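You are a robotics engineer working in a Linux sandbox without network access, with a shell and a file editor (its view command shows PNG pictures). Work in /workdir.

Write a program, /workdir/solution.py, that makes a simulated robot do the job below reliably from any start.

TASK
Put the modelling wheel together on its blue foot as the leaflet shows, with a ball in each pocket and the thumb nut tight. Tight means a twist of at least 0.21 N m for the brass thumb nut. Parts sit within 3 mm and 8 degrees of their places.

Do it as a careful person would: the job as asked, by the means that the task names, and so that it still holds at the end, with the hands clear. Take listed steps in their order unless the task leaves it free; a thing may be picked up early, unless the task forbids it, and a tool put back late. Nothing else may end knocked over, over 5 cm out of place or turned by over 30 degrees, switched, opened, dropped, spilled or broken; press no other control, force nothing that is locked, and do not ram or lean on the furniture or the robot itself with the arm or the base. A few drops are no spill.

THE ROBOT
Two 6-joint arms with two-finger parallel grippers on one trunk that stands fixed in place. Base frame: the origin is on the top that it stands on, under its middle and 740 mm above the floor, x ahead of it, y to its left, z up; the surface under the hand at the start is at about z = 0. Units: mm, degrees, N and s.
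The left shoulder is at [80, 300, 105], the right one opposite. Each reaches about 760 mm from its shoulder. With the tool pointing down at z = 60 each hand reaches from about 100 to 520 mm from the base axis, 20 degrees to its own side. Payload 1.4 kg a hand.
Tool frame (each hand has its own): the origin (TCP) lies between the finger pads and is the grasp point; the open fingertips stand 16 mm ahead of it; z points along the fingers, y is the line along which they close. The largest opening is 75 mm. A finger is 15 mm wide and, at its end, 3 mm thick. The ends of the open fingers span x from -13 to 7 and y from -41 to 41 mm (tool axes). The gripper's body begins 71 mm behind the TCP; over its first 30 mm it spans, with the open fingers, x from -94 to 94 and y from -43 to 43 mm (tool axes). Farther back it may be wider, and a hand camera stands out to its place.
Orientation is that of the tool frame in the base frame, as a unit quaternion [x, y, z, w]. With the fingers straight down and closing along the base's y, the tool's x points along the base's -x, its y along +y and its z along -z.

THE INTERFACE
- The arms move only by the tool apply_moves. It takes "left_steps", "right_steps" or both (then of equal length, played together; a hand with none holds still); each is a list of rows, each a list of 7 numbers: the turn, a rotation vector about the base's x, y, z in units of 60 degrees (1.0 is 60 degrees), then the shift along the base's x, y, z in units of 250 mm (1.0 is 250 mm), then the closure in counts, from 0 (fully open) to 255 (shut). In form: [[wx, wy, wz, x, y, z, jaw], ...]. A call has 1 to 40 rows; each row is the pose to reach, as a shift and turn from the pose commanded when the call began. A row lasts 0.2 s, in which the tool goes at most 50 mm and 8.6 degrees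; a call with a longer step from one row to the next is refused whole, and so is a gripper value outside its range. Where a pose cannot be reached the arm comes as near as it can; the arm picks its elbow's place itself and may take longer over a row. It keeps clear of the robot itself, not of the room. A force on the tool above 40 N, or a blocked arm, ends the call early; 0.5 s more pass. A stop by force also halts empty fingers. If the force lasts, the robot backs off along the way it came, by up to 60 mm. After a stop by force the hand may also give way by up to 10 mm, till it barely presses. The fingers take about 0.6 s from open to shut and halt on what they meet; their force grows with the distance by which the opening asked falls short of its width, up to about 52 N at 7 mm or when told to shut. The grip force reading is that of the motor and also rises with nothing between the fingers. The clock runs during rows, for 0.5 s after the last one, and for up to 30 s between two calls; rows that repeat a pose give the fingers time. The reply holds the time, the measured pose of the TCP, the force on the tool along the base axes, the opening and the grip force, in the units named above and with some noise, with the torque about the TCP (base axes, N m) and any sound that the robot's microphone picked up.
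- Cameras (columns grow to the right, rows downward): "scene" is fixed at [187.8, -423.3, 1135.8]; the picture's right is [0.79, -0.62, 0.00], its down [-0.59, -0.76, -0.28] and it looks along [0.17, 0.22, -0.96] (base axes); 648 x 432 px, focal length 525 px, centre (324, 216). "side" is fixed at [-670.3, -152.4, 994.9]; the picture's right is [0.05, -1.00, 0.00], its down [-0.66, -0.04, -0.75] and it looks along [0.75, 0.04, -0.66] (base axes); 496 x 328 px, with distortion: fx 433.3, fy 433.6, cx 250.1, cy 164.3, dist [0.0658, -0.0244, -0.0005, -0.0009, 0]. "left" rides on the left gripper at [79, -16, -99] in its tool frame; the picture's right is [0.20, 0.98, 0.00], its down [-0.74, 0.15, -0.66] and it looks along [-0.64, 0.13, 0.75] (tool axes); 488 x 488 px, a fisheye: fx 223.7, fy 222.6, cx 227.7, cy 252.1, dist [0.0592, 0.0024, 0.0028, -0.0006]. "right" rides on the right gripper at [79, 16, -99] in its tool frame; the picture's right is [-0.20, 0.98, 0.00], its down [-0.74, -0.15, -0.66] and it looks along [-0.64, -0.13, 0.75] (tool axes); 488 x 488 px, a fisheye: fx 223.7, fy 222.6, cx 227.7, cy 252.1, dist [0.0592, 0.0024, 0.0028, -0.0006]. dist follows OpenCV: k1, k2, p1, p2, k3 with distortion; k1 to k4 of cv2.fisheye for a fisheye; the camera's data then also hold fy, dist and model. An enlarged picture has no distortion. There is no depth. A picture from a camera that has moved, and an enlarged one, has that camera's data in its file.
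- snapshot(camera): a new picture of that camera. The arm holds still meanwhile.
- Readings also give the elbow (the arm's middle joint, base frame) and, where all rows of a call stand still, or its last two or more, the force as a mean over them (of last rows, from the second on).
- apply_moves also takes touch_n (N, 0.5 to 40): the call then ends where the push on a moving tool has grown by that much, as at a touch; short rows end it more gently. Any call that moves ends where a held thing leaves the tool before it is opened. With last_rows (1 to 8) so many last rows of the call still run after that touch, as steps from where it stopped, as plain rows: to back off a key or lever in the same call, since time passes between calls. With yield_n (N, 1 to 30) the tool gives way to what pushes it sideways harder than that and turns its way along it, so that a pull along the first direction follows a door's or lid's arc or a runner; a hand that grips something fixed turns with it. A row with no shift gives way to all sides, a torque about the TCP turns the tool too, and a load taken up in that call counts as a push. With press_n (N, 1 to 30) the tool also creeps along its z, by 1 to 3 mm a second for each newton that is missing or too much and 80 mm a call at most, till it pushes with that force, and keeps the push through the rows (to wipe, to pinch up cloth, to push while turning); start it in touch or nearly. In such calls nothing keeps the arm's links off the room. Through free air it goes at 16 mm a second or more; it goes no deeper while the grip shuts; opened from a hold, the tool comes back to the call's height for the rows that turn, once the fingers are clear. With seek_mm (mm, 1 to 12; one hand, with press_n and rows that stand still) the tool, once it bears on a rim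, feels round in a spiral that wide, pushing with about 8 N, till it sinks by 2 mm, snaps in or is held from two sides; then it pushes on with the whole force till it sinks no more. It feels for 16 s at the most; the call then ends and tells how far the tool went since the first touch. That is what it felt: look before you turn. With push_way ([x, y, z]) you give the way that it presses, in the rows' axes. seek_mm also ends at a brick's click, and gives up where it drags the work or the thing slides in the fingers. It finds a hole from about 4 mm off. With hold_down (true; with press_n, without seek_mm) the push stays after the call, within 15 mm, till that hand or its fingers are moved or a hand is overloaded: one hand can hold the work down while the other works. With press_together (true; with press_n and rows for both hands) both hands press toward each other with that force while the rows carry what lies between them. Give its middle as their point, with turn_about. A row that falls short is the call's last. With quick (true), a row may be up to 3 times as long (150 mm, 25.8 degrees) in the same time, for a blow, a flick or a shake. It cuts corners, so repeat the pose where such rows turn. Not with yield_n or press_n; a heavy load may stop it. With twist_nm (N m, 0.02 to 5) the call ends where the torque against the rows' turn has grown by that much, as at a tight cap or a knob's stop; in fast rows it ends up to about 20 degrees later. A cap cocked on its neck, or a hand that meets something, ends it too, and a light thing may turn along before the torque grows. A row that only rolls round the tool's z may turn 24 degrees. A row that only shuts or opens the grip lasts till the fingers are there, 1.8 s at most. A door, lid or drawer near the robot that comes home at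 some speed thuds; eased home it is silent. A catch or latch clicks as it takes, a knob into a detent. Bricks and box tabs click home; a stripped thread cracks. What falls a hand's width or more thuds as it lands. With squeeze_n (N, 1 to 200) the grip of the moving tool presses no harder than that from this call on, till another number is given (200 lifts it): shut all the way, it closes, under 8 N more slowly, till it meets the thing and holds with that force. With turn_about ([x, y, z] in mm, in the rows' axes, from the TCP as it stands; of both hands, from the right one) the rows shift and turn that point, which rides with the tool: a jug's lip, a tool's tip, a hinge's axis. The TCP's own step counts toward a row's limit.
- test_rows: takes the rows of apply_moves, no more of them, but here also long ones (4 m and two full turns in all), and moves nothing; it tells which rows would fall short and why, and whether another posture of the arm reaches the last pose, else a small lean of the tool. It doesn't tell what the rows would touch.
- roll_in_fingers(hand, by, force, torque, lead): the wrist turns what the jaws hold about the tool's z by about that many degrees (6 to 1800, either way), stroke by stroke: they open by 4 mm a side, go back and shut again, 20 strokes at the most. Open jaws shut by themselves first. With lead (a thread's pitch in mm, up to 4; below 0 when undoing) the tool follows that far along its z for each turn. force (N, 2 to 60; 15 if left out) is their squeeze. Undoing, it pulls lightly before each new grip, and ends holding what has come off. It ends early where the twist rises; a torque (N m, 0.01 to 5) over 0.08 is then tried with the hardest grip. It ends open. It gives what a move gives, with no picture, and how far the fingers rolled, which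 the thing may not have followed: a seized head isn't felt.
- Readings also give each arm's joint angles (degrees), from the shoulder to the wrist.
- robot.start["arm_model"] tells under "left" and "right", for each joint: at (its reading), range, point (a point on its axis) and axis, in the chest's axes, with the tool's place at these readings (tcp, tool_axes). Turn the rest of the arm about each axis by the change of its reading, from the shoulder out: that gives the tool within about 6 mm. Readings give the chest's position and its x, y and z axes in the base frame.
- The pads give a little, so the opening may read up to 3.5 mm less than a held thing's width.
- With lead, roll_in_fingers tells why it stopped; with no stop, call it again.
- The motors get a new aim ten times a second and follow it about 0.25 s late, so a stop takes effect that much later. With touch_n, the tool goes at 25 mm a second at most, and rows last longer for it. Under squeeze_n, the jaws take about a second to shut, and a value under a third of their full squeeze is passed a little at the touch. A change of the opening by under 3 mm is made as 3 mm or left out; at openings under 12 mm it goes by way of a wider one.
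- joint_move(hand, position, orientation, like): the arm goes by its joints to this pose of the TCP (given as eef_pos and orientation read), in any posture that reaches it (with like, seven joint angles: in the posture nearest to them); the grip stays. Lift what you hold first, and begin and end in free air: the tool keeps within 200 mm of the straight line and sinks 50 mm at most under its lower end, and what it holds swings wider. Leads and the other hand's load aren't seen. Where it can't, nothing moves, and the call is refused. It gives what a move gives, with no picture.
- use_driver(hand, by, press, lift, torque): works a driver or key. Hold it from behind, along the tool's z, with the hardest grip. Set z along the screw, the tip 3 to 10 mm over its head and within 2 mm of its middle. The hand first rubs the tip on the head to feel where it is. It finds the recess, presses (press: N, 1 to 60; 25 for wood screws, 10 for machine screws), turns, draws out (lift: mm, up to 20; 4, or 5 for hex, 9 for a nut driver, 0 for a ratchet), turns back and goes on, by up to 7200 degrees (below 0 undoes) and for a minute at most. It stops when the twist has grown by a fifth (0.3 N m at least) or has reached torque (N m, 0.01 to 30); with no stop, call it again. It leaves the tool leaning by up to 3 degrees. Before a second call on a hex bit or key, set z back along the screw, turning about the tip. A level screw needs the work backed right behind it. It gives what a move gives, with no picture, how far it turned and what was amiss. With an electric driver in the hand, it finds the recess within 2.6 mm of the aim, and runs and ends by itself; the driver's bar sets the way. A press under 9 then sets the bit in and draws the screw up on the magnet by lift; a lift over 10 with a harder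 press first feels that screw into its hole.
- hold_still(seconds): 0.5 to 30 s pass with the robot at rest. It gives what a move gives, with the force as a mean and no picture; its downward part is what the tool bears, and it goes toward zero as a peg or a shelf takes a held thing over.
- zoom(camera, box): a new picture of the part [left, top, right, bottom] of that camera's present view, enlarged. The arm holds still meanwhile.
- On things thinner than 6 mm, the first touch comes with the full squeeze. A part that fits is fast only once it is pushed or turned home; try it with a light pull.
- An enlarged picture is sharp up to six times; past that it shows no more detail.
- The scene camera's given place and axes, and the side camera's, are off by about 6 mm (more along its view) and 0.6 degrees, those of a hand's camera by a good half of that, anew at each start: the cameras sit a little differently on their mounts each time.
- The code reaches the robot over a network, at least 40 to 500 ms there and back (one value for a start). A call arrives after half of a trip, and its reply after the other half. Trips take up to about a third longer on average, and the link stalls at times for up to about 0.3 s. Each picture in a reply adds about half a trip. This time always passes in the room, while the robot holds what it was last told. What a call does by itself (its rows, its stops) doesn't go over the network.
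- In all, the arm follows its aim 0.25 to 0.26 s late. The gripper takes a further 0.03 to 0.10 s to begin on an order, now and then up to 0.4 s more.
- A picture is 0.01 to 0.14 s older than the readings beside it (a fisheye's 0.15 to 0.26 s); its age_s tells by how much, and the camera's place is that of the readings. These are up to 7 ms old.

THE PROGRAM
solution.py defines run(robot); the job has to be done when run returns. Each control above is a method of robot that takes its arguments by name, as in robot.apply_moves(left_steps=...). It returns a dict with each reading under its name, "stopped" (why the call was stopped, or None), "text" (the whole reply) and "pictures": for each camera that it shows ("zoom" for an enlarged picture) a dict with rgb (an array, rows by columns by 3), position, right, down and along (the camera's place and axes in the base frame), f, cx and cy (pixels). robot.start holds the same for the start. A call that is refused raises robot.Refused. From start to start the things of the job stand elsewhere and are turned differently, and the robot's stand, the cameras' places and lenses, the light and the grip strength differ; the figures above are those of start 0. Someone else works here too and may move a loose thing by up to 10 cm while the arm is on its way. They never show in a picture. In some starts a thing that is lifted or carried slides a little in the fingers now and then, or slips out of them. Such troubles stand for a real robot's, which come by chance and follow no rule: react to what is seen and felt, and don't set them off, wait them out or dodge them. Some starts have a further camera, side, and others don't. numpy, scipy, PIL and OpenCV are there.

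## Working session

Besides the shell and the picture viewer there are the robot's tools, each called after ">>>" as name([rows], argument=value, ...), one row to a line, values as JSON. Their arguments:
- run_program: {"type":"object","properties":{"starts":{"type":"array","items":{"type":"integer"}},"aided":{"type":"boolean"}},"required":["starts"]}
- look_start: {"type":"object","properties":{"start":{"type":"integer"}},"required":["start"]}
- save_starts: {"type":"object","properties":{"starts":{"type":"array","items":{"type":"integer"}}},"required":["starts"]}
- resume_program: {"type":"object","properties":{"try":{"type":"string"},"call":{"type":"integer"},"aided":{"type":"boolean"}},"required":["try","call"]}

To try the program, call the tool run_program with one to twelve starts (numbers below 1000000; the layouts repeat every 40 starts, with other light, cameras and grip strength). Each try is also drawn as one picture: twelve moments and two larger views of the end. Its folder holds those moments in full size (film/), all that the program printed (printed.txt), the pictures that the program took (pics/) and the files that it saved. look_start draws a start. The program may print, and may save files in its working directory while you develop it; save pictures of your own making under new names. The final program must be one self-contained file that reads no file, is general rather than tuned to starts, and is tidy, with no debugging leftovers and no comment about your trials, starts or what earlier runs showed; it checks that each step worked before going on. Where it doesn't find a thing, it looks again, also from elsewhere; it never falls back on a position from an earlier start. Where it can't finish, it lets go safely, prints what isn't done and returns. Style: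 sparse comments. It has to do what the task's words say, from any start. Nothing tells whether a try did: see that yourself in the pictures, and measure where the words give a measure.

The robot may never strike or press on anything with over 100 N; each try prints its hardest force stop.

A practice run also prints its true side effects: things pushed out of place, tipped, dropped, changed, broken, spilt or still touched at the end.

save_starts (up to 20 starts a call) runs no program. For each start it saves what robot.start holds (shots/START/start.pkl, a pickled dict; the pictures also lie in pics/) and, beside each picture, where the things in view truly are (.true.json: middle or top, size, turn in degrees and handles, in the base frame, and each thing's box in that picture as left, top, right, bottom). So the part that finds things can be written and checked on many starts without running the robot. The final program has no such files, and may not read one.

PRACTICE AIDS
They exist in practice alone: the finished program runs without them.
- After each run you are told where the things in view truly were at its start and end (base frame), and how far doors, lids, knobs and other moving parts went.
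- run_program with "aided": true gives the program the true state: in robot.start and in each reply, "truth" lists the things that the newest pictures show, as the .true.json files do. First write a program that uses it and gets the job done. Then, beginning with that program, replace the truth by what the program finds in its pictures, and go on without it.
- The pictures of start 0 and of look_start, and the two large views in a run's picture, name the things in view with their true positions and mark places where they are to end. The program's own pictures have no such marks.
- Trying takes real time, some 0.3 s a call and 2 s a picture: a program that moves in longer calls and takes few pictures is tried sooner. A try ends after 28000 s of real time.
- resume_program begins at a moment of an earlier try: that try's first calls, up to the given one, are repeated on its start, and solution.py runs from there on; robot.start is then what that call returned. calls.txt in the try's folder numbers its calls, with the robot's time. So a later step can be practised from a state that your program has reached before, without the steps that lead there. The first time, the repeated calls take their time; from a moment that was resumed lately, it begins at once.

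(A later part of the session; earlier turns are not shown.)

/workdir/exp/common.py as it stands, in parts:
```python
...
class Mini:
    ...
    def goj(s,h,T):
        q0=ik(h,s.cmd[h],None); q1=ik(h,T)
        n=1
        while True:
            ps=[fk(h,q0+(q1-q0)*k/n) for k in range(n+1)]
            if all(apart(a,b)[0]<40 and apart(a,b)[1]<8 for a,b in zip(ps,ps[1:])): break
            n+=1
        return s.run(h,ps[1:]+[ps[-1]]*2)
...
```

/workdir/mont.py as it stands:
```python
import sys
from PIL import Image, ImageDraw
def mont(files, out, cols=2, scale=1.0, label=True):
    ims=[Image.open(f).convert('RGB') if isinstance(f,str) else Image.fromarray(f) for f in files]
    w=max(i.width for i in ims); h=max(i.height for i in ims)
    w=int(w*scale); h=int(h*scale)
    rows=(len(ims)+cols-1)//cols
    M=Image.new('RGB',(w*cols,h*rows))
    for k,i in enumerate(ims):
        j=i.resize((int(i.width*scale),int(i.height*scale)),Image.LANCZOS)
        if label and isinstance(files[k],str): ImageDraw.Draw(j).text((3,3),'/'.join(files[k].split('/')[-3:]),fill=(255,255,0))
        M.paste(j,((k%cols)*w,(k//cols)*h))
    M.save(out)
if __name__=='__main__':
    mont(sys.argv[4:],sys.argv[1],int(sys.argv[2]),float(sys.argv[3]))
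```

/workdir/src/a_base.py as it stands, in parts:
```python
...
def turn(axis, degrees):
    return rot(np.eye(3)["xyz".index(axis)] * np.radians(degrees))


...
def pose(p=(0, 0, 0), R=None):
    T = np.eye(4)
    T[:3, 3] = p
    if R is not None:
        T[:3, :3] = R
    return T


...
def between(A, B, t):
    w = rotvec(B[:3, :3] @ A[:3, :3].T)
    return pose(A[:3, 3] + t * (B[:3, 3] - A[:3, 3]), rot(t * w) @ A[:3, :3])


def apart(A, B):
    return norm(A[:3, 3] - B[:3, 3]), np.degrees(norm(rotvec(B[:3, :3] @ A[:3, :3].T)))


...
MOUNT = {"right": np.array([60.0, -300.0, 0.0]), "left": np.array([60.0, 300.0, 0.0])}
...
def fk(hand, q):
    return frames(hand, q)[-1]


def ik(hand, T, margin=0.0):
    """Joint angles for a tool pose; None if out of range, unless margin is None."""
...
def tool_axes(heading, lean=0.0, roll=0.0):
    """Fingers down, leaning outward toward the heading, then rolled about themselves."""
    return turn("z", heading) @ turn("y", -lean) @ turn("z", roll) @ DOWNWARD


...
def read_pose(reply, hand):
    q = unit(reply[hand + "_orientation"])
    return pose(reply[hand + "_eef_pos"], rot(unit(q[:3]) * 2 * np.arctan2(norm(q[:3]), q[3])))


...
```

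```bash
cd /workdir && cat src/b_vision.py && cat dev.py && cat exp/common.py
```

```text
# ---------------------------------------------------------------- pictures

class View:
    """An undistorted picture with its camera pose and a mask of what the hand covers."""

    def __init__(self, rgb, f, centre, C, covers=()):
        self.rgb, self.f, self.centre, self.C, self.covers = rgb, f, np.array(centre, float), C, covers
        self.img = cv2.GaussianBlur(rgb.astype(np.float32), (0, 0), 0.8)
        self.cache = {}
        free = np.ones(rgb.shape[:2], np.uint8)
        for pts in covers:
            corners = np.clip(self.project(pts), -2e4, 2e4).astype(np.int32)
            cv2.fillConvexPoly(free, cv2.convexHull(corners), 0)
        free[[0, -1]] = free[:, [0, -1]] = 0
        self.free = cv2.erode(free, np.ones((7, 7), np.uint8)).astype(np.float32)

    @property
    def eye(self):
        return self.C[:3, 3]

    def project(self, Y):
        return self.f * Y[..., :2] / np.maximum(Y[..., 2:], 1) + self.centre - 0.5

    def px(self, X):
        return self.project((X - self.eye) @ self.C[:3, :3])

    def on_plane(self, uv, z):
        xy = (np.asarray(uv, float) + 0.5 - self.centre) / self.f
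        d = np.concatenate([xy, np.ones_like(xy[..., :1])], -1) @ self.C[:3, :3].T
        return self.eye + d * (z - self.eye[2]) / np.minimum(d[..., 2:], -1e-3)

    def density(self, p):
        """Pixels per mm at a point."""
        return self.f / max((p - self.eye) @ self.C[:3, 2], 20)

    def shrunk(self, factor):
        n = int(round(3 * np.log2(min(factor, 1))))
        if n == 0:
            return self
        if n not in self.cache:
            k = max(2 ** (n / 3), 0.1)
            rgb = cv2.resize(self.rgb.astype(np.float32), None, fx=k, fy=k, interpolation=cv2.INTER_AREA)
            self.cache[n] = View(rgb, self.f * k, self.centre * k, self.C, self.covers)
        self.cache[n].C = self.C
        return self.cache[n]

    def shows(self, X):
        return sample(self.free, self.px(X)) > 0.5

    def colours(self, X):
        return sample(self.img, self.px(X))[self.shows(X)]

    def field(self):
        """Edge directions as doubled angles, saturated and spread over a few pixels."""
        if "field" not in self.cache:
            g = np.log(self.img + 15)
            gx, gy = cv2.Sobel(g, -1, 1, 0) / 8, cv2.Sobel(g, -1, 0, 1) / 8
            a, b = (gx * gx - gy * gy).sum(2), (2 * gx * gy).sum(2)
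            F = np.dstack([a, b]) * (self.free / (np.hypot(a, b) + 0.05 ** 2))[..., None]
            self.cache["field"] = cv2.GaussianBlur(F, (0, 0), 1.3) * self.free[..., None]
        return self.cache["field"]

    def noise(self):
        if "noise" not in self.cache:
            self.cache["noise"] = float(np.percentile(np.linalg.norm(np.diff(self.img[::4], axis=1), axis=2), 35))
        return self.cache["noise"]


def sample(img, uv):
    flat = np.clip(uv.reshape(-1, 2), -1e4, 1e4).astype(np.float32)
    n = len(flat)
    grid = np.vstack([flat, np.zeros((1000 - n % 1000, 2), np.float32)]).reshape(-1, 1000, 2)
    out = cv2.remap(img, grid, None, cv2.INTER_LINEAR, borderMode=cv2.BORDER_REPLICATE)
    return out.reshape((-1,) + img.shape[2:])[:n].reshape(uv.shape[:-1] + img.shape[2:])


# ---------------------------------------------------------------- shapes of the things

def ring(r, z=0.0, n=16, x=0.0, y=0.0):
    a = np.arange(n) * 2 * np.pi / n
    return np.column_stack([x + r * np.cos(a), y + r * np.sin(a), np.full(n, float(z))])


class Shape:
    """Edges of a thing: rims (r, z, count, x, y), flanks (r, z0, z1, count) and lines (a, b, count).
    The upright cylinders in solids (r, z0, z1, x, y) hide the edges behind them."""

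    def __init__(self, radius, height, grain, rims=(), flanks=(), lines=(), solids=(), spins=(0,), sphere=False):
        self.radius, self.height, self.grain, self.spins, self.sphere = radius, height, grain, spins, sphere
        self.rims, self.flanks, self.solids = list(rims), list(flanks), list(solids)
        self.points = [ring(*r) for r in rims] + [np.linspace(a, b, n + 2)[1:-1] for a, b, n in lines]
        self.tangents = [np.cross(UP, ring(1, 0, r[2])) for r in rims]
        self.tangents += [np.tile(unit(np.subtract(b, a)), (n, 1)) for a, b, n in lines]

    def hides(self, P, eye):
        d = eye - P
        dz = np.where(np.abs(d[:, 2]) < 1e-6, 1e-6, d[:, 2])
        hidden = np.zeros(len(P), bool)
        for r, z0, z1, *c in self.solids:
            xy = P[:, :2] - (c or 0)
            ta, tb = (z0 + 0.1 - P[:, 2]) / dz, (z1 - 0.1 - P[:, 2]) / dz
            lo, hi = np.maximum(np.minimum(ta, tb), 0), np.minimum(np.maximum(ta, tb), 1)
            t = np.clip(-(xy * d[:, :2]).sum(1) / ((d[:, :2] ** 2).sum(1) + 1e-9), lo, hi)
            hidden |= (hi > lo) & (np.linalg.norm(xy + t[:, None] * d[:, :2], axis=1) < r - 0.1)
        return hidden

    def edges(self, eye):
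        if self.sphere:
            r, ray = self.radius, eye - UP * self.radius
            d, R = norm(ray), swing(UP, ray)
            P = ring(r * np.sqrt(max(1 - (r / d) ** 2, 0)), r * r / d, 48)
            return P @ R.T + UP * r, np.cross(UP, P / r) @ R.T
        P, D = list(self.points), list(self.tangents)
        for r, z0, z1, n in self.flanks:
            for side in (1, -1) if norm(eye[:2]) > 2 * r else ():
                a = np.arctan2(eye[1], eye[0]) + side * np.arccos(r / norm(eye[:2]))
                P.append([r * np.cos(a), r * np.sin(a), 0] + np.outer(np.linspace(z0, z1, n), UP))
                D.append(np.tile(UP, (n, 1)))
        P, D = np.vstack(P), np.vstack(D)
        keep = ~self.hides(P, eye)
        return P[keep], D[keep]

    def hulls(self, T, pad=0.0):
        solids = self.solids or [(self.radius, 0, self.height)]
        return [apply(T, np.vstack([ring(r + pad, z0 - pad, 32, *c), ring(r + pad, z1 + pad, 32, *c)]))
                for r, z0, z1, *c in solids]


def outline(corners, n):
    return [(a, b, n) for a, b in zip(corners, corners[1:] + corners[:1])]


POCKETS = ring(44, 0, 6)
BOARD_HALF, BOARD_TOP = np.array([112.5, 117.5]), 14.0
SPINDLE_TOP, SHOULDER = 88.0, 67.0
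SEAT = {"cage": 22.0, "ball": 22.0, "plate": 42.0, "collar": 67.0, "nut": 76.0, "top": 50.0}
SHAPES = {
    "foot": Shape(78, 88, 2.0, [(61, 21.7, 80), (46, 22.1, 60), (42, 22.1, 60), (77.6, 8, 60), (2.9, 88, 8)],
                  [(5.9, 26, 62, 10), (3.5, 70, 85, 4)],
                  solids=[(77.6, 0, 8), (65, 0, 18), (61, 0, 21.7), (5.9, 0, 67), (2.9, 0, 88)]),
    "cage": Shape(60, 19, 2.0, [(60, 7, 100), (6.4, 19, 16), (15.6, 18.7, 20)]
                  + [(9.93, 7, 20, x, y) for x, y, _ in POCKETS], [(16, 9, 17, 3)],
                  solids=[(60, 3, 7), (15.6, 0, 18.7)], spins=np.arange(-30, 30, 6)),
    "plate": Shape(68, 24, 2.5, [(67.7, 7.5, 120), (6.2, 24, 20), (19.6, 23, 24)], [(20, 10, 21, 4)],
                   solids=[(67.7, 0, 7.5), (19.6, 0, 23)]),
    "top": Shape(90, 95, 3.0, [(89.7, 11.5, 130), (26.8, 12, 40), (11, 95, 14)],
                 [(26.8, 14, 42, 8), (13.3, 58, 88, 10)],
                 solids=[(89.7, 0, 11.5), (26.8, 0, 47), (13, 0, 92), (11, 0, 95)]),
    "nut": Shape(15.5, 12, 1.3, [(15.3, 12, 56), (4.22, 12, 16), (4.22, 0, 16), (15.3, 0, 56)], [(15.3, 1.5, 10.5, 6)],
                 solids=[(15.3, 0, 12)]),
    "collar": Shape(14, 9, 1.3, [(14, 8.5, 56), (14, 0.5, 56)], [(14, 1.5, 7.5, 5)], solids=[(14, 0.5, 8.5)]),
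    "ball": Shape(10, 20, 1.0, sphere=True),
}


# ---------------------------------------------------------------- fitting shapes to edges

class Fit:
    """A fitted pose, the share of its edges that was in view, and the share of those that was found."""

    def __init__(self, T, quality=0.0, seen=0.0, info=None):
        self.T, self.quality, self.seen, self.info = T, quality, seen, info

    @property
    def p(self):
        return self.T[:3, 3]


def model_edges(view, shape, T):
    P, D = shape.edges(apply(inv(T), view.eye))
    X = apply(T, P)
    uv = view.px(X)
    t = unit(view.px(X + 0.1 * D @ T[:3, :3].T) - uv)
    return X, uv, np.column_stack([t[:, 1], -t[:, 0]])


def find_edges(view, uv, n, reach, rising=False):
    """Offset along each normal to the best nearby edge, and that edge's strength."""
    s = np.arange(-np.ceil(reach) - 1, np.ceil(reach) + 1.01, 0.5)
    t = np.column_stack([-n[:, 1], n[:, 0]])[:, None]
    a, b, c = (sample(view.img, uv[:, None] + s[None, :, None] * n[:, None] + k * t) for k in (-1.5, 0, 1.5))
    step = ((a + b + c)[:, 2:] - (a + b + c)[:, :-2]) / 3
    g = np.maximum(step.sum(2) / 1.7, 0) if rising else np.linalg.norm(step, axis=2)
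    mid, s = g[:, 1:-1], s[2:-2]
    peak = (mid >= g[:, :-2]) & (mid > g[:, 2:]) & (mid > max(1.0, 1.3 * view.noise()))
    peak &= np.linalg.norm(a - c, axis=2)[:, 2:-2] / 3 < 0.45 * mid
    score = peak * np.sqrt(mid) * np.exp(-0.5 * (s / (0.6 * reach)) ** 2)
    i, k, found = score.argmax(1), np.arange(len(uv)), score.max(1) > 0
    lo, top, hi = g[k, i], g[k, i + 1], g[k, i + 2]
    return (s[i] + 0.25 * (lo - hi) / np.minimum(lo - 2 * top + hi, -1e-6)) * found, top * found


def refine(view, shape, T, sigma, prior=None, reach=None, rising=False):
    """Pull a pose onto the picture's edges; sigma (mm, degrees) ties it to the prior pose."""
    prior = T if prior is None else prior
    tie = np.diag(1 / np.square(np.r_[sigma[:3], np.radians(sigma[3:])]))
    view = view.shrunk(4.5 / view.density(T[:3, 3]))
    first = max((reach or 2 * shape.grain) * view.density(T[:3, 3]), 3)
    for width in np.r_[first, np.geomspace(first, 2, 5), 2]:
        X, uv, n = model_edges(view, shape, T)
        shown = view.shows(X)
        if shown.sum() < 12:
            return Fit(T)
        X, uv, n = X[shown], uv[shown], n[shown]
        e, strength = find_edges(view, uv, n, width, rising)
        Y = apply(inv(view.C), X)
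        g = np.column_stack([n, -(n * Y[:, :2]).sum(1) / Y[:, 2]]) * (view.f / Y[:, 2:]) @ view.C[:3, :3].T
        J = np.hstack([g, np.cross(X - T[:3, 3], g)])
        back = np.r_[prior[:3, 3] - T[:3, 3], rotvec(prior[:3, :3] @ T[:3, :3].T)]
        d = np.zeros(6)
        for c in np.array([0.6, 0.5, 0.35, 0.3]) * width:
            w = strength / (strength + 4) / (1 + ((e - J @ d) / c) ** 2) ** 2 / (4 + c * c)
            info = J.T @ (J * w[:, None])
            d = np.linalg.solve(info + tie, J.T @ (w * e) + tie @ back)
        T = pose(T[:3, 3] + d[:3], rot(d[3:]) @ T[:3, :3])
    return Fit(T, float(np.mean((np.abs(e - J @ d) < 1.1) & (strength > 0))), float(shown.mean()), info)


def spread(span, step):
    a = np.arange(-int(span / step), int(span / step) + 1) * step
    x, y = np.meshgrid(a, a)
    keep = np.hypot(x, y) <= span + 1e-6
    return np.column_stack([x[keep], y[keep], np.zeros(keep.sum())])


def search(view, shape, guesses, shifts, sigma, keep=4):
    """Slide each guessed pose over the shifts, refine the best matches and return them, best first."""
    if len(shifts) == 0:
        return []
    middle = shifts.mean(0)
    coarse = view.shrunk(1.6 / shape.grain / view.density(guesses[0][:3, 3] + middle))
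    matches = []
    for T in guesses:
        X, _, n = model_edges(coarse, shape, shifted(T, middle))
        pick = np.unique(np.linspace(0, len(X) - 1, 90).astype(int))
        X, n = X[pick] - middle, n[pick]
        doubled = np.column_stack([n[:, 0] ** 2 - n[:, 1] ** 2, 2 * n[:, 0] * n[:, 1]])
        Y = apply(inv(view.C), X).astype(np.float32) + (shifts @ view.C[:3, :3]).astype(np.float32)[:, None]
        score = np.einsum("ijk,jk->i", sample(coarse.field(), coarse.project(Y)), doubled) / len(X)
        for _ in range(keep):
            i = score.argmax()
            if score[i] > 0.03:
                matches.append((score[i], shifted(T, shifts[i])))
            score[np.linalg.norm(shifts - shifts[i], axis=1) < 1.9 * shape.grain] = 0
    matches.sort(key=lambda m: -m[0])
    fits = [refine(view, shape, T, sigma) for _, T in matches[:keep]]
    return sorted(fits, key=lambda fit: -fit.quality * fit.seen ** 0.3)


FINGER = [np.array([[-5.5, 0, 16], [6.8, 0, 16], [6, 3, 15], [-5.5, 3, 15],
                    [7, 0, -12], [6, 8, -12], [-31, 0, -12], [-31, 6, -12]]),
          np.array([[7, 0, -12], [6, 8, -12], [-31, 0, -12], [-31, 6, -12],
                    [8, 0, -66], [8, 29, -66], [-86, 0, -58], [-86, 29, -62]])]
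PALM = np.array([[x, y, z] for x in (-90, 10) for y in (-50, 50) for z in (-64, -90)])


def hand_hulls(opening):
    return [(part + [0, opening / 2, 0]) * [1, side, 1] for part in FINGER for side in (1, -1)] + [PALM]


def finger_shape(opening, eye_y):
    """The fingertips' outline as the hand's camera sees it, with the dark side always on the same hand."""
    v = np.array([[-22.47, 0.15, -3.66], [-5.4, -0.03, 14.89], [7.14, -0.06, 14.67], [5.38, 2.07, 15.8],
                  [5.97, 2.57, 14.44], [5.56, 3.15, 13.89], [5.54, 7.75, -12.02], [5.83, 12.93, -25.02]])
    lines = []
    for side in (1, -1):
        p = (v + [0, opening / 2, 0]) * [1, side, 1]
        for a, b, n in [(0, 1, 14), (1, 2, 10), (3, 4, 3), (5, 6, 20), (6, 7, 10)]:
            if b > 2 or opening / 2 - side * eye_y > 8:
                lines.append((p[a], p[b], n) if side > 0 else (p[b], p[a], n))
    return Shape(40, 16, 1.0, lines=lines)
import sys,glob,pickle,time
sys.path.insert(0,'/workdir')
for _f in sorted(glob.glob('/workdir/src/*.py')): exec(compile(open(_f).read(),_f,'exec'))
from mont import mont
np.set_printoptions(precision=2,suppress=True,linewidth=200)
def mkview(e):
    p=e['pic']; cov=[apply(inv(camera_mount(e['cam'])),h) for h in hand_hulls(e['read'][e['cam']+'_opening'])] if e['cam'] in HANDS else ()
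    return View(p['rgb'],p['f'],(p['cx'],p['cy']),camera_pose(p),cov)
def draw(v,S,T,im=None,g=.7,col=(255,0,255)):
    if im is None: im=(255*(v.rgb/255.)**g*(.75+.25*v.free[...,None])).astype(np.uint8)
    for u in model_edges(v,S,T)[1]: cv2.circle(im,tuple(int(round(a)) for a in np.clip(u,-999,9999)),1,col,-1)
    return im
def truepose(t):
    n=t['name'].split()[-1]; c=np.array(t['centre'],float)
    if n=='ball': return pose(c-[0,0,10])
    return pose(c-[0,0,t['size'][2]/2],turn('z',t['yaw']))

import pickle
class Mini:
    def __init__(s,robot):
        s.robot=robot; s.last=dict(robot.start); s.cmd={}; s.jaw={h:0 for h in HANDS}; s.log=[]; s.n=0
        for h in HANDS:
            T=read_pose(s.last,h); T=pose(T[:3,3]+[-10,0,3],DOWNWARD)
            s.call('joint_move',hand=h,position=list(T[:3,3]),orientation=quaternion(T)); s.cmd[h]=T
    def call(s,name,**k):
        s.n+=1
        r=getattr(s.robot,name)(**k); s.last.update(r); return r
    def run(s,h,poses,**k):
        for i in range(0,len(poses),40):
            C=s.cmd[h]; ch=poses[i:i+40]
            rows=[list(np.degrees(rotvec(T[:3,:3]@C[:3,:3].T))/60)+list((T[:3,3]-C[:3,3])/250)+[s.jaw[h]] for T in ch]
            r=s.call('apply_moves',**{h+'_steps':rows},**k); s.cmd[h]=ch[-1]
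            if r['stopped']: print('STOP',r['text'])
        return r
    def goj(s,h,T):
        q0=ik(h,s.cmd[h],None); q1=ik(h,T)
        n=1
        while True:
            ps=[fk(h,q0+(q1-q0)*k/n) for k in range(n+1)]
            if all(apart(a,b)[0]<40 and apart(a,b)[1]<8 for a,b in zip(ps,ps[1:])): break
            n+=1
        return s.run(h,ps[1:]+[ps[-1]]*2)
    def zoom(s,cam,C,pts,tag,pad=0.0):
        pc=apply(inv(C),pts)
        if pc[:,2].min()<10: return
        xy=pc[:,:2]/pc[:,2:]
        if np.abs(xy.mean(0)).max()>1.3: return
        pic=s.robot.start['pictures'][cam]; H,W=pic['rgb'].shape[:2]
        px=lens_pixels(pic,xy); lo=np.maximum(px.min(0)-pad,0); hi=np.minimum(px.max(0)+pad,[W,H])
        if (hi-lo).min()<10: return
        box=[float(v) for v in (*lo,*hi)]
        try: r=s.call('zoom',camera=cam,box=box)
        except s.robot.Refused as e: print('refused',box,e); return
        p=r['pictures']['zoom']
        s.log.append(dict(tag=tag,cam=cam,box=box,pic=p,cmd={h:s.cmd[h] for h in HANDS},read={k:v for k,v in s.last.items() if k.startswith(HANDS)}))
def cyl(c,r,z0,z1):
    a=np.linspace(0,6.28,16)
    return np.array([[c[0]+r*np.cos(t),c[1]+r*np.sin(t),z0] for t in a]+[[c[0],c[1],z1]])
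```

View /workdir/start0/pics/000_scene.png

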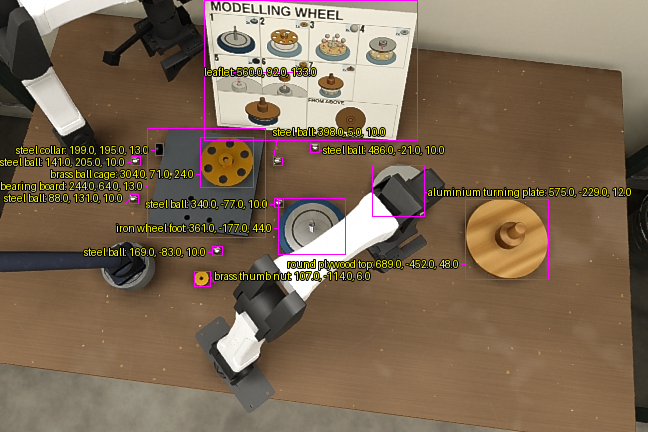

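```bash
cd /workdir && cat truth.py && python truth.py 0 1 | head -50; cat mont.py; cat exp/e3.py; ls pics runs tmp | head -80
```

```text
import json,glob,sys
def truth(s):
    T={}
    for f in glob.glob(f'shots/{s}/pics/*.true.json'):
        for t in json.load(open(f))['things']:
            T[(t['name'],tuple(t['centre']))]=t
    return list(T.values())
if __name__=='__main__':
  sh={'brass ball cage':'cage','steel ball':'b','aluminium turning plate':'plate','steel collar':'collar','round plywood top':'top','brass thumb nut':'nut','iron wheel foot':'foot','bearing board':'board','leaflet':'leaf'}
  for s in map(int,sys.argv[1:]):
    T=truth(s); T.sort(key=lambda t:t['name'])
    print(s,' | '.join(f"{sh.get(t['name'],t['name'])} {','.join(str(int(v)) for v in t['centre'])}"+(f" t{t['tilt']}" if t['tilt'] and t['name']!='steel ball' else '') for t in T))
    print('    ',{sh.get(t['name'],t['name']):'x'.join(str(int(v)) for v in t['size'][1:]) for t in T})
0 plate 575,-229,12 | board 244,64,13 | cage 304,71,24 | nut 107,-114,6 | foot 361,-177,44 | leaf 560,92,133 | top 689,-452,48 | b 340,-77,10 | b 169,-83,10 | b 486,-21,10 | b 398,5,10 | b 88,131,10 | b 141,205,10 | collar 199,195,13 t90
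     {'plate': '136x24', 'board': '235x26', 'cage': '117x19', 'nut': '31x12', 'foot': '156x88', 'leaf': '193x265', 'top': '180x95', 'b': '20x20', 'collar': '28x9'}
1 plate 252,-473,12 | board 372,-29,13 | cage 421,-109,24 | nut 217,-138,6 | foot 280,-280,44 | leaf 615,-350,133 | top 334,-690,48 | b 417,8,24 | b 318,-116,24 | b 437,-339,10 | b 425,-222,10 | b 244,-19,10 | b 437,71,24 | collar 196,174,5
     {'plate': '136x24', 'board': '235x26', 'cage': '117x19', 'nut': '31x12', 'foot': '156x88', 'leaf': '193x265', 'top': '180x95', 'b': '20x20', 'collar': '28x9'}
import sys
from PIL import Image, ImageDraw
def mont(files, out, cols=2, scale=1.0, label=True):
    ims=[Image.open(f).convert('RGB') if isinstance(f,str) else Image.fromarray(f) for f in files]
    w=max(i.width for i in ims); h=max(i.height for i in ims)
    w=int(w*scale); h=int(h*scale)
    rows=(len(ims)+cols-1)//cols
    M=Image.new('RGB',(w*cols,h*rows))
    for k,i in enumerate(ims):
        j=i.resize((int(i.width*scale),int(i.height*scale)),Image.LANCZOS)
        if label and isinstance(files[k],str): ImageDraw.Draw(j).text((3,3),'/'.join(files[k].split('/')[-3:]),fill=(255,255,0))
        M.paste(j,((k%cols)*w,(k//cols)*h))
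    M.save(out)
if __name__=='__main__':
    mont(sys.argv[4:],sys.argv[1],int(sys.argv[2]),float(sys.argv[3]))
def run(robot):
    m=Mini(robot); tr=robot.start['truth']
    def hold(h,n=2): return m.run(h,[m.cmd[h]]*n)
    for h,sg in (('left',1),('right',-1)):
        m.goj(h,pose(MOUNT[h]+[210,0,170],tool_axes(0,5)))
        for jaw in (20,150):
            m.jaw[h]=jaw; hold(h,4); w=m.last[h+'_opening']
            m.zoom(h,camera_mount(h),[[7,-w/2-14,22],[7,w/2+14,22],[0,0,-30]],('fing',jaw),5)
        m.jaw[h]=0
        m.goj(h,pose(MOUNT[h]+turn('z',105*sg)@[200,0,160],tool_axes(105*sg,5)))
    for y in (0,136,272):
        for x in (0,204,408):
            r=m.call('zoom',camera='scene',box=[x,y,x+240,y+160]); m.log.append(dict(tag=('tile',0),cam='scene',pic=r['pictures']['zoom']))
    for c in ('scene','side'):
        if c in robot.start['pictures']:
            r=m.call('snapshot',camera=c); m.log.append(dict(tag=('snap',0),cam=c,pic=r['pictures'][c]))
    for h in HANDS:
        m.goj(h,pose(MOUNT[h]+[210,0,170],tool_axes(0,5)))
        nb=0
        for t in tr:
            n=t['name'].split()[-1]; p=np.array(t['centre'])
            if n in('leaflet','board') or (norm(p-MOUNT['right'])<norm(p-MOUNT['left'])+100)!=(h=='right') or norm(p[:2])<200: continue
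            nb+=n=='ball'
            if n=='ball' and nb>2: continue
            b=bearing(h,p); d=norm((p-MOUNT[h])[:2]); G=pose(MOUNT[h]+turn('z',b)@[np.clip(d-40,200,380 if n!='top' else 480),0,150 if n!='top' else 200],tool_axes(b,20 if n!='top' else 45))
            if h=='left' and b>-5: continue
            m.goj(h,G); C=read_pose(m.last,h)@camera_mount(h)
            m.zoom(h,C,cyl(p,t['size'][0]/2+25,max(0,t['foot_top_z'][0]),t['foot_top_z'][1]),(tuple(p),n),5)
        if h=='right':
            m.goj(h,pose(MOUNT[h]+[210,0,170],tool_axes(0,5)))
    pickle.dump((m.log,tr),open('log.pkl','wb'))
pics:

runs:
002_start0
003_start0
004_start6
004_start7
004_start9
005_start7
006_start0
006_start1
006_start11
006_start12
006_start13
006_start15
006_start17
006_start18
006_start3
006_start5
006_start9

tmp:
a.png
b.png
b1.pkl
cams.pkl
fing.pkl
fit1.pkl
```

```bash
cd /workdir && cat exp/an5.py; python mont.py tmp/m.png 4 0.75 $(for i in 0 1 2 3 4 5 6 7 8 9 10 11; do echo shots/$i/pics/*scene.png; done)
```

```text
exec(open('/workdir/exp/vis0.py').read())
D=pickle.load(open('tmp/cams.pkl','rb'))
def grav(h,q):
    F=frames(h,q); ms=[(1,1.2,[0,0,132]),(2,1.0,[122,0,54]),(3,.47,[0,0,-55]),(4,.4,[0,0,-5]),(5,.7,[-10,0,-70])]
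    t=np.zeros(6)
    for i,m,c in ms:
        p=apply(F[i],c)
        for j in range(i+1): t[j]+=np.cross(p-F[j][:3,3],[0,0,-9.81*m])@(F[j][:3,:3]@AXES[j])/1000
    return t
for s in D:
  for h in HANDS[:1]:
    V=[d for d in D[s] if d['k'][1]==h]; M=camera_mount(h)
    for d in V:
        d['q']=ik(h,d['read']@inv(M),None); d['g']=grav(h,d['q']); d['L']=np.linalg.cholesky(d['H']+1e-6*np.eye(6)).T
    def pred(p,d):
        q=d['q']+p['off']/57.3+p['comp']*d['g']/57.3+p['gain']*d['q']/57.3+p['back']*np.tanh(d['g']/.02)/57.3
        T=pose(MOUNT[h])@small(p['base']*[1,1,1,.01745,.01745,.01745])
        for i in range(6): T=T@pose(LINKS[i]*(1+p['len'][i]/100),rot(AXES[i]*q[i]))
        return T@FLANGE@small(p['tool']*[1,1,1,.01745,.01745,.01745])@M
    def err(p,d): C=pred(p,d); return np.r_[C[:3,3]-d['true'][:3,3],rotvec(C[:3,:3]@d['true'][:3,:3].T)]
    for use in (['off','tool'],['off','tool','comp'],['off','tool','comp','back'],['off','tool','comp','back','base'],['off','tool','comp','back','gain'],['off','tool','comp','back','len']):
        def un(x):
            p={k:np.zeros(6) for k in('off','comp','gain','back','base','len','tool')}; p.update({k:x[6*i:6*i+6] for i,k in enumerate(use)}); return p
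        so=least_squares(lambda x:np.r_[np.concatenate([d['L']@err(un(x),d) for d in V]),x/3],np.zeros(6*len(use)),loss='soft_l1')
        p=un(so.x); E=np.array([err(p,d) for d in V])*[1,1,1,57.3,57.3,57.3]
        print(s,h,use[-1],round(np.sqrt(np.mean(so.fun**2)),2),np.median(np.abs(E),0)*1.5,{k:list(p[k].round(2).tolist()) for k in (use if use[-1]=='back' else use[-1:])})
```

View /workdir/tmp/m.png

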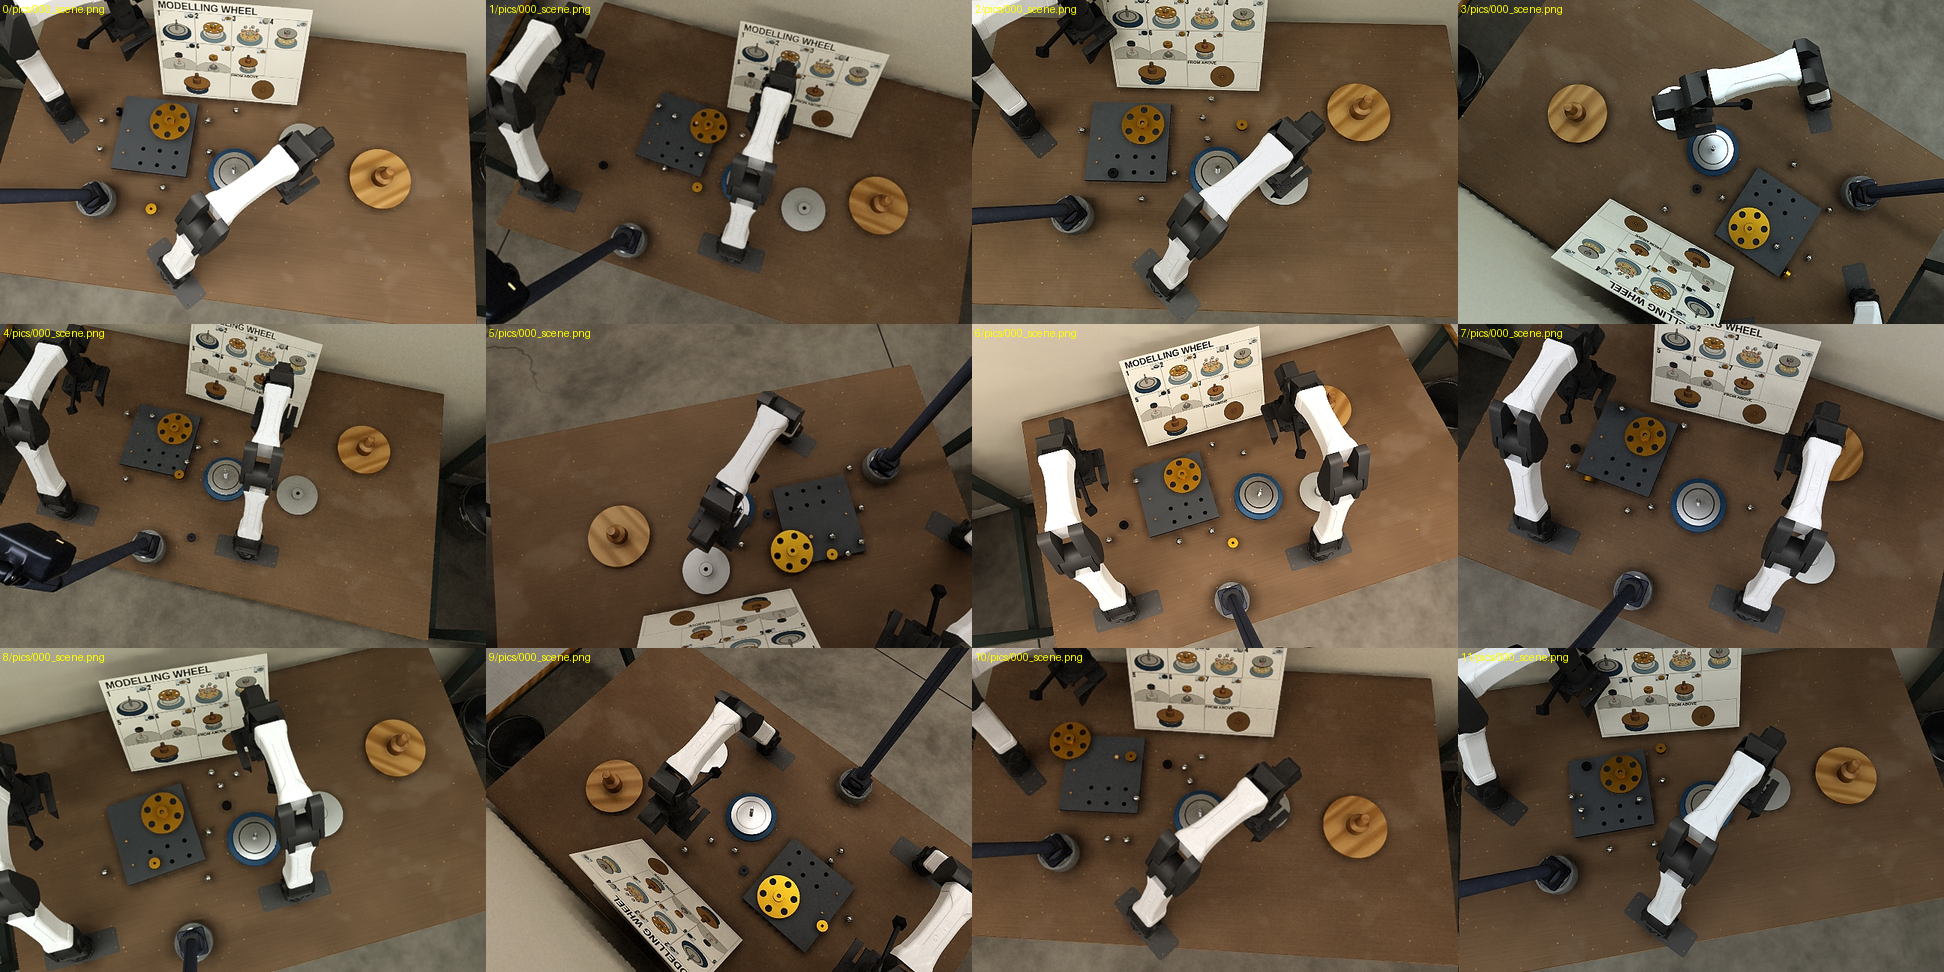

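```bash
cd /workdir && python truth.py $(seq 0 19) | grep -v '^   '; python - <<'E'
import json,glob
for s in range(20):
    T={}
    for f in glob.glob(f'/workdir/shots/{s}/pics/*.true.json'):
        for t in json.load(open(f))['things']: T[t['name']]=t
    print(s,[(k.split()[-1],T[k]['yaw']) for k in T if k.split()[-1] in('leaflet','board','foot')])
print(json.load(open(f)).keys())
E
```

```text
0 plate 575,-229,12 | board 244,64,13 | cage 304,71,24 | nut 107,-114,6 | foot 361,-177,44 | leaf 560,92,133 | top 689,-452,48 | b 340,-77,10 | b 169,-83,10 | b 486,-21,10 | b 398,5,10 | b 88,131,10 | b 141,205,10 | collar 199,195,13 t90
1 plate 252,-473,12 | board 372,-29,13 | cage 421,-109,24 | nut 217,-138,6 | foot 280,-280,44 | leaf 615,-350,133 | top 334,-690,48 | b 417,8,24 | b 318,-116,24 | b 437,-339,10 | b 425,-222,10 | b 244,-19,10 | b 437,71,24 | collar 196,174,5
2 plate 476,-317,12 | board 244,64,13 | cage 304,71,24 | nut 509,-121,6 | foot 361,-177,44 | leaf 544,139,133 | top 781,-324,48 | b 443,-28,10 | b 408,-86,10 | b 272,-95,10 | b 161,-88,10 | b 501,-3,10 | b 168,182,10 | collar 151,18,19
3 plate 484,-360,12 | board 279,28,13 | cage 339,35,24 | nut 260,185,14 t90 | foot 396,-212,44 | leaf 627,78,133 | top 776,-403,48 | b 273,102,24 | b 185,155,10 | b 571,-69,10 | b 95,31,10 | b 398,-67,10 | b 169,-121,10 | collar 466,-107,5
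4 plate 276,-422,12 | board 368,72,13 | cage 415,35,24 | nut 253,-27,20 | foot 280,-180,44 | leaf 641,-180,133 | top 488,-616,48 | b 367,-60,10 | b 439,219,10 | b 203,145,10 | b 441,125,24 | b 301,-39,24 | b 402,-113,10 | collar 62,-119,5
5 plate 546,-274,12 | board 244,-78,13 | cage 369,-96,24 | nut 315,4,20 | foot 361,-318,44 | leaf 673,-130,133 | top 604,-542,48 | b 270,-21,24 | b 431,-230,10 | b 288,40,24 | b 238,56,24 | b 144,12,10 | b 53,-77,10 | collar 311,-211,5
6 plate 235,-376,12 | board 368,72,13 | cage 415,35,24 | nut 159,-55,6 | foot 280,-180,44 | leaf 651,-91,133 | top 514,-505,48 | b 212,103,10 | b 495,-90,10 | b 214,-3,10 | b 437,183,24 | b 435,-180,10 | b 279,309,10 | collar 314,256,5
7 plate 246,-421,12 | board 368,172,13 | cage 415,135,24 | nut 239,240,14 t90 | foot 280,-80,44 | leaf 644,-35,133 | top 566,-392,48 | b 469,231,24 | b 195,102,10 | b 255,312,10 | b 487,43,10 | b 227,44,10 | b 322,-220,10 | collar 313,317,5
8 plate 251,-431,12 | board 316,39,13 | cage 367,5,24 | nut 232,57,20 | foot 230,-230,44 | leaf 596,-149,133 | top 388,-710,48 | b 156,-76,10 | b 451,-159,10 | b 281,-108,10 | b 244,199,10 | b 405,-174,10 | b 428,-228,10 | collar 344,-178,5
9 plate 209,-429,12 | board 368,72,13 | cage 415,35,24 | nut 399,176,20 | foot 280,-180,44 | leaf 657,-179,133 | top 485,-572,48 | b 231,85,10 | b 188,91,10 | b 332,223,10 | b 416,-222,10 | b 393,-147,10 | b 489,-261,10 | collar 421,-88,5
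10 plate 518,-280,12 | board 232,112,13 | cage 222,255,24 | nut 324,92,20 | foot 361,-177,44 | leaf 609,83,133 | top 666,-488,48 | b 404,-77,10 | b 421,-33,10 | b 480,-42,10 | b 159,-91,10 | b 255,-19,24 | b 122,-52,10 | collar 392,10,5
11 plate 543,-324,12 | board 268,38,13 | cage 328,46,24 | nut 464,5,6 | foot 396,-212,44 | leaf 601,78,133 | top 712,-490,48 | b 136,-66,10 | b 219,-157,10 | b 296,-47,24 | b 384,-62,10 | b 191,115,24 | b 175,66,24 | collar 288,144,19
12 plate 440,-330,12 | board 209,99,13 | cage 269,106,24 | nut 405,-42,6 | foot 325,-141,44 | leaf 535,175,133 | top 759,-300,48 | b 218,-16,24 | b 23,100,10 | b 151,227,10 | b 44,170,10 | b 137,-81,10 | b 523,-44,10 | collar 491,26,5
13 plate 332,-355,12 | board 371,93,13 | cage 413,50,24 | nut 452,164,20 | foot 280,-180,44 | leaf 627,-238,133 | top 353,-597,48 | b 327,248,10 | b 298,14,24 | b 397,-69,10 | b 405,-214,10 | b 197,29,10 | b 320,64,24 | collar 118,114,5
14 plate 295,-348,12 | board 373,90,13 | cage 418,50,24 | nut 193,4,6 | foot 280,-180,44 | leaf 621,-203,133 | top 398,-595,48 | b 259,-74,10 | b 331,2,24 | b 306,-61,10 | b 213,160,10 | b 427,-38,10 | b 205,102,10 | collar 456,-135,5
15 plate 243,-407,12 | board 368,72,13 | cage 433,202,16 t11 | nut 158,50,6 | foot 280,-180,44 | leaf 638,-167,133 | top 416,-642,48 | b 344,-63,10 | b 461,41,24 | b 462,-32,24 | b 285,221,10 | b 498,-37,10 | b 229,-4,10 | collar 455,-177,5
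16 plate 409,-365,12 | board 376,56,13 | cage 359,62,24 | nut 171,110,6 | foot 280,-180,44 | leaf 622,-86,133 | top 297,-655,48 | b 247,64,10 | b 177,-16,10 | b 463,-64,10 | b 392,-230,10 | b 442,-166,10 | b 419,-72,10 | collar 352,267,5
17 plate 503,-402,12 | board 285,44,13 | cage 344,163,22 t16 | nut 200,-150,6 | foot 396,-212,44 | leaf 715,13,133 | top 824,-384,48 | b 217,186,10 | b 320,33,24 | b 463,-112,10 | b 550,-89,10 | b 300,-114,10 | b 411,-122,10 | collar 253,91,19
18 plate 243,-387,12 | board 385,60,13 | cage 437,28,24 | nut 454,146,20 | foot 280,-180,44 | leaf 639,-149,133 | top 478,-535,48 | b 378,216,10 | b 300,-84,10 | b 285,6,24 | b 440,-134,10 | b 482,-125,10 | b 204,-35,10 | collar 115,108,5
19 plate 420,-457,12 | board 244,64,13 | cage 304,71,24 | nut 239,266,6 | foot 361,-177,44 | leaf 598,119,133 | top 761,-189,48 | b 273,-25,24 | b 119,96,24 | b 414,-35,10 | b 356,-3,10 | b 535,-132,10 | b 235,-120,10 | collar 457,11,5
0 [('foot', -45.0), ('board', -45.0), ('leaflet', -43.0)]
1 [('foot', -90.0), ('leaflet', -88.0), ('board', -92.0)]
2 [('foot', -45.0), ('board', -45.0), ('leaflet', -45.0)]
3 [('foot', -45.0), ('board', -45.0), ('leaflet', -40.0)]
4 [('foot', -90.0), ('board', -90.0), ('leaflet', -96.0)]
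5 [('foot', -45.0), ('board', -45.0), ('leaflet', -47.0)]
6 [('foot', -90.0), ('board', -90.0), ('leaflet', -90.0)]
7 [('board', -90.0), ('foot', -90.0), ('leaflet', -84.0)]
8 [('foot', -90.0), ('leaflet', -94.0), ('board', -86.0)]
9 [('foot', -90.0), ('board', -90.0), ('leaflet', -93.0)]
10 [('foot', -45.0), ('board', -44.0), ('leaflet', -45.0)]
11 [('foot', -45.0), ('board', -44.0), ('leaflet', -49.0)]
12 [('foot', -45.0), ('board', -45.0), ('leaflet', -43.0)]
13 [('foot', -90.0), ('board', -97.0), ('leaflet', -89.0)]
14 [('foot', -90.0), ('leaflet', -88.0), ('board', -93.0)]
15 [('foot', -90.0), ('board', -90.0), ('leaflet', -88.0)]
16 [('foot', -90.0), ('board', -88.0), ('leaflet', -89.0)]
17 [('foot', -45.0), ('board', -46.0), ('leaflet', -44.0)]
18 [('foot', -90.0), ('board', -84.0), ('leaflet', -90.0)]
19 [('foot', -45.0), ('board', -45.0), ('leaflet', -44.0)]
dict_keys(['time_s', 'things'])
```

```bash
cd /workdir && cat > exp/e4.py <<'E'
def run(robot):
    m=Mini(robot); h='right'; out=[]
    for G in (pose(MOUNT[h]+[300,0,150],tool_axes(0,10)),pose(MOUNT[h]+turn('z',-30)@[520,0,170],tool_axes(-30,40,30))):
        m.goj(h,G); q0=ik(h,G)
        seq=list(np.arange(0,11)*.1)+list(1-np.arange(1,17)*.1)+list(-.6+np.arange(1,13)*.1)+[3,3,0,0,-6,-6,0,0.5,1,0.5,0]
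        for a in seq:
            T=fk(h,q0+np.radians(a)*np.array([1,-1,1,1,1,1])*(1 if abs(a)<2 else np.array([1,1,1,1,1,1])))
            n=max(1,int(apart(T,m.cmd[h])[1]/2))
            r=m.run(h,[between(m.cmd[h],T,(k+1)/n) for k in range(n)])
            out.append((a,np.degrees(ik(h,T)-q0),np.degrees(ik(h,read_pose(r,h))-q0),r[h+'_force'],r[h+'_wrist_torque'],r[h+'_joint angles']))
    pickle.dump(out,open('log.pkl','wb')); print(r['text'],r.keys(),r[h+'_eef_pos'],r[h+'_orientation'])
E
cat src/a_base.py exp/common.py exp/e4.py > solution.py
```

```text
(no output)
```

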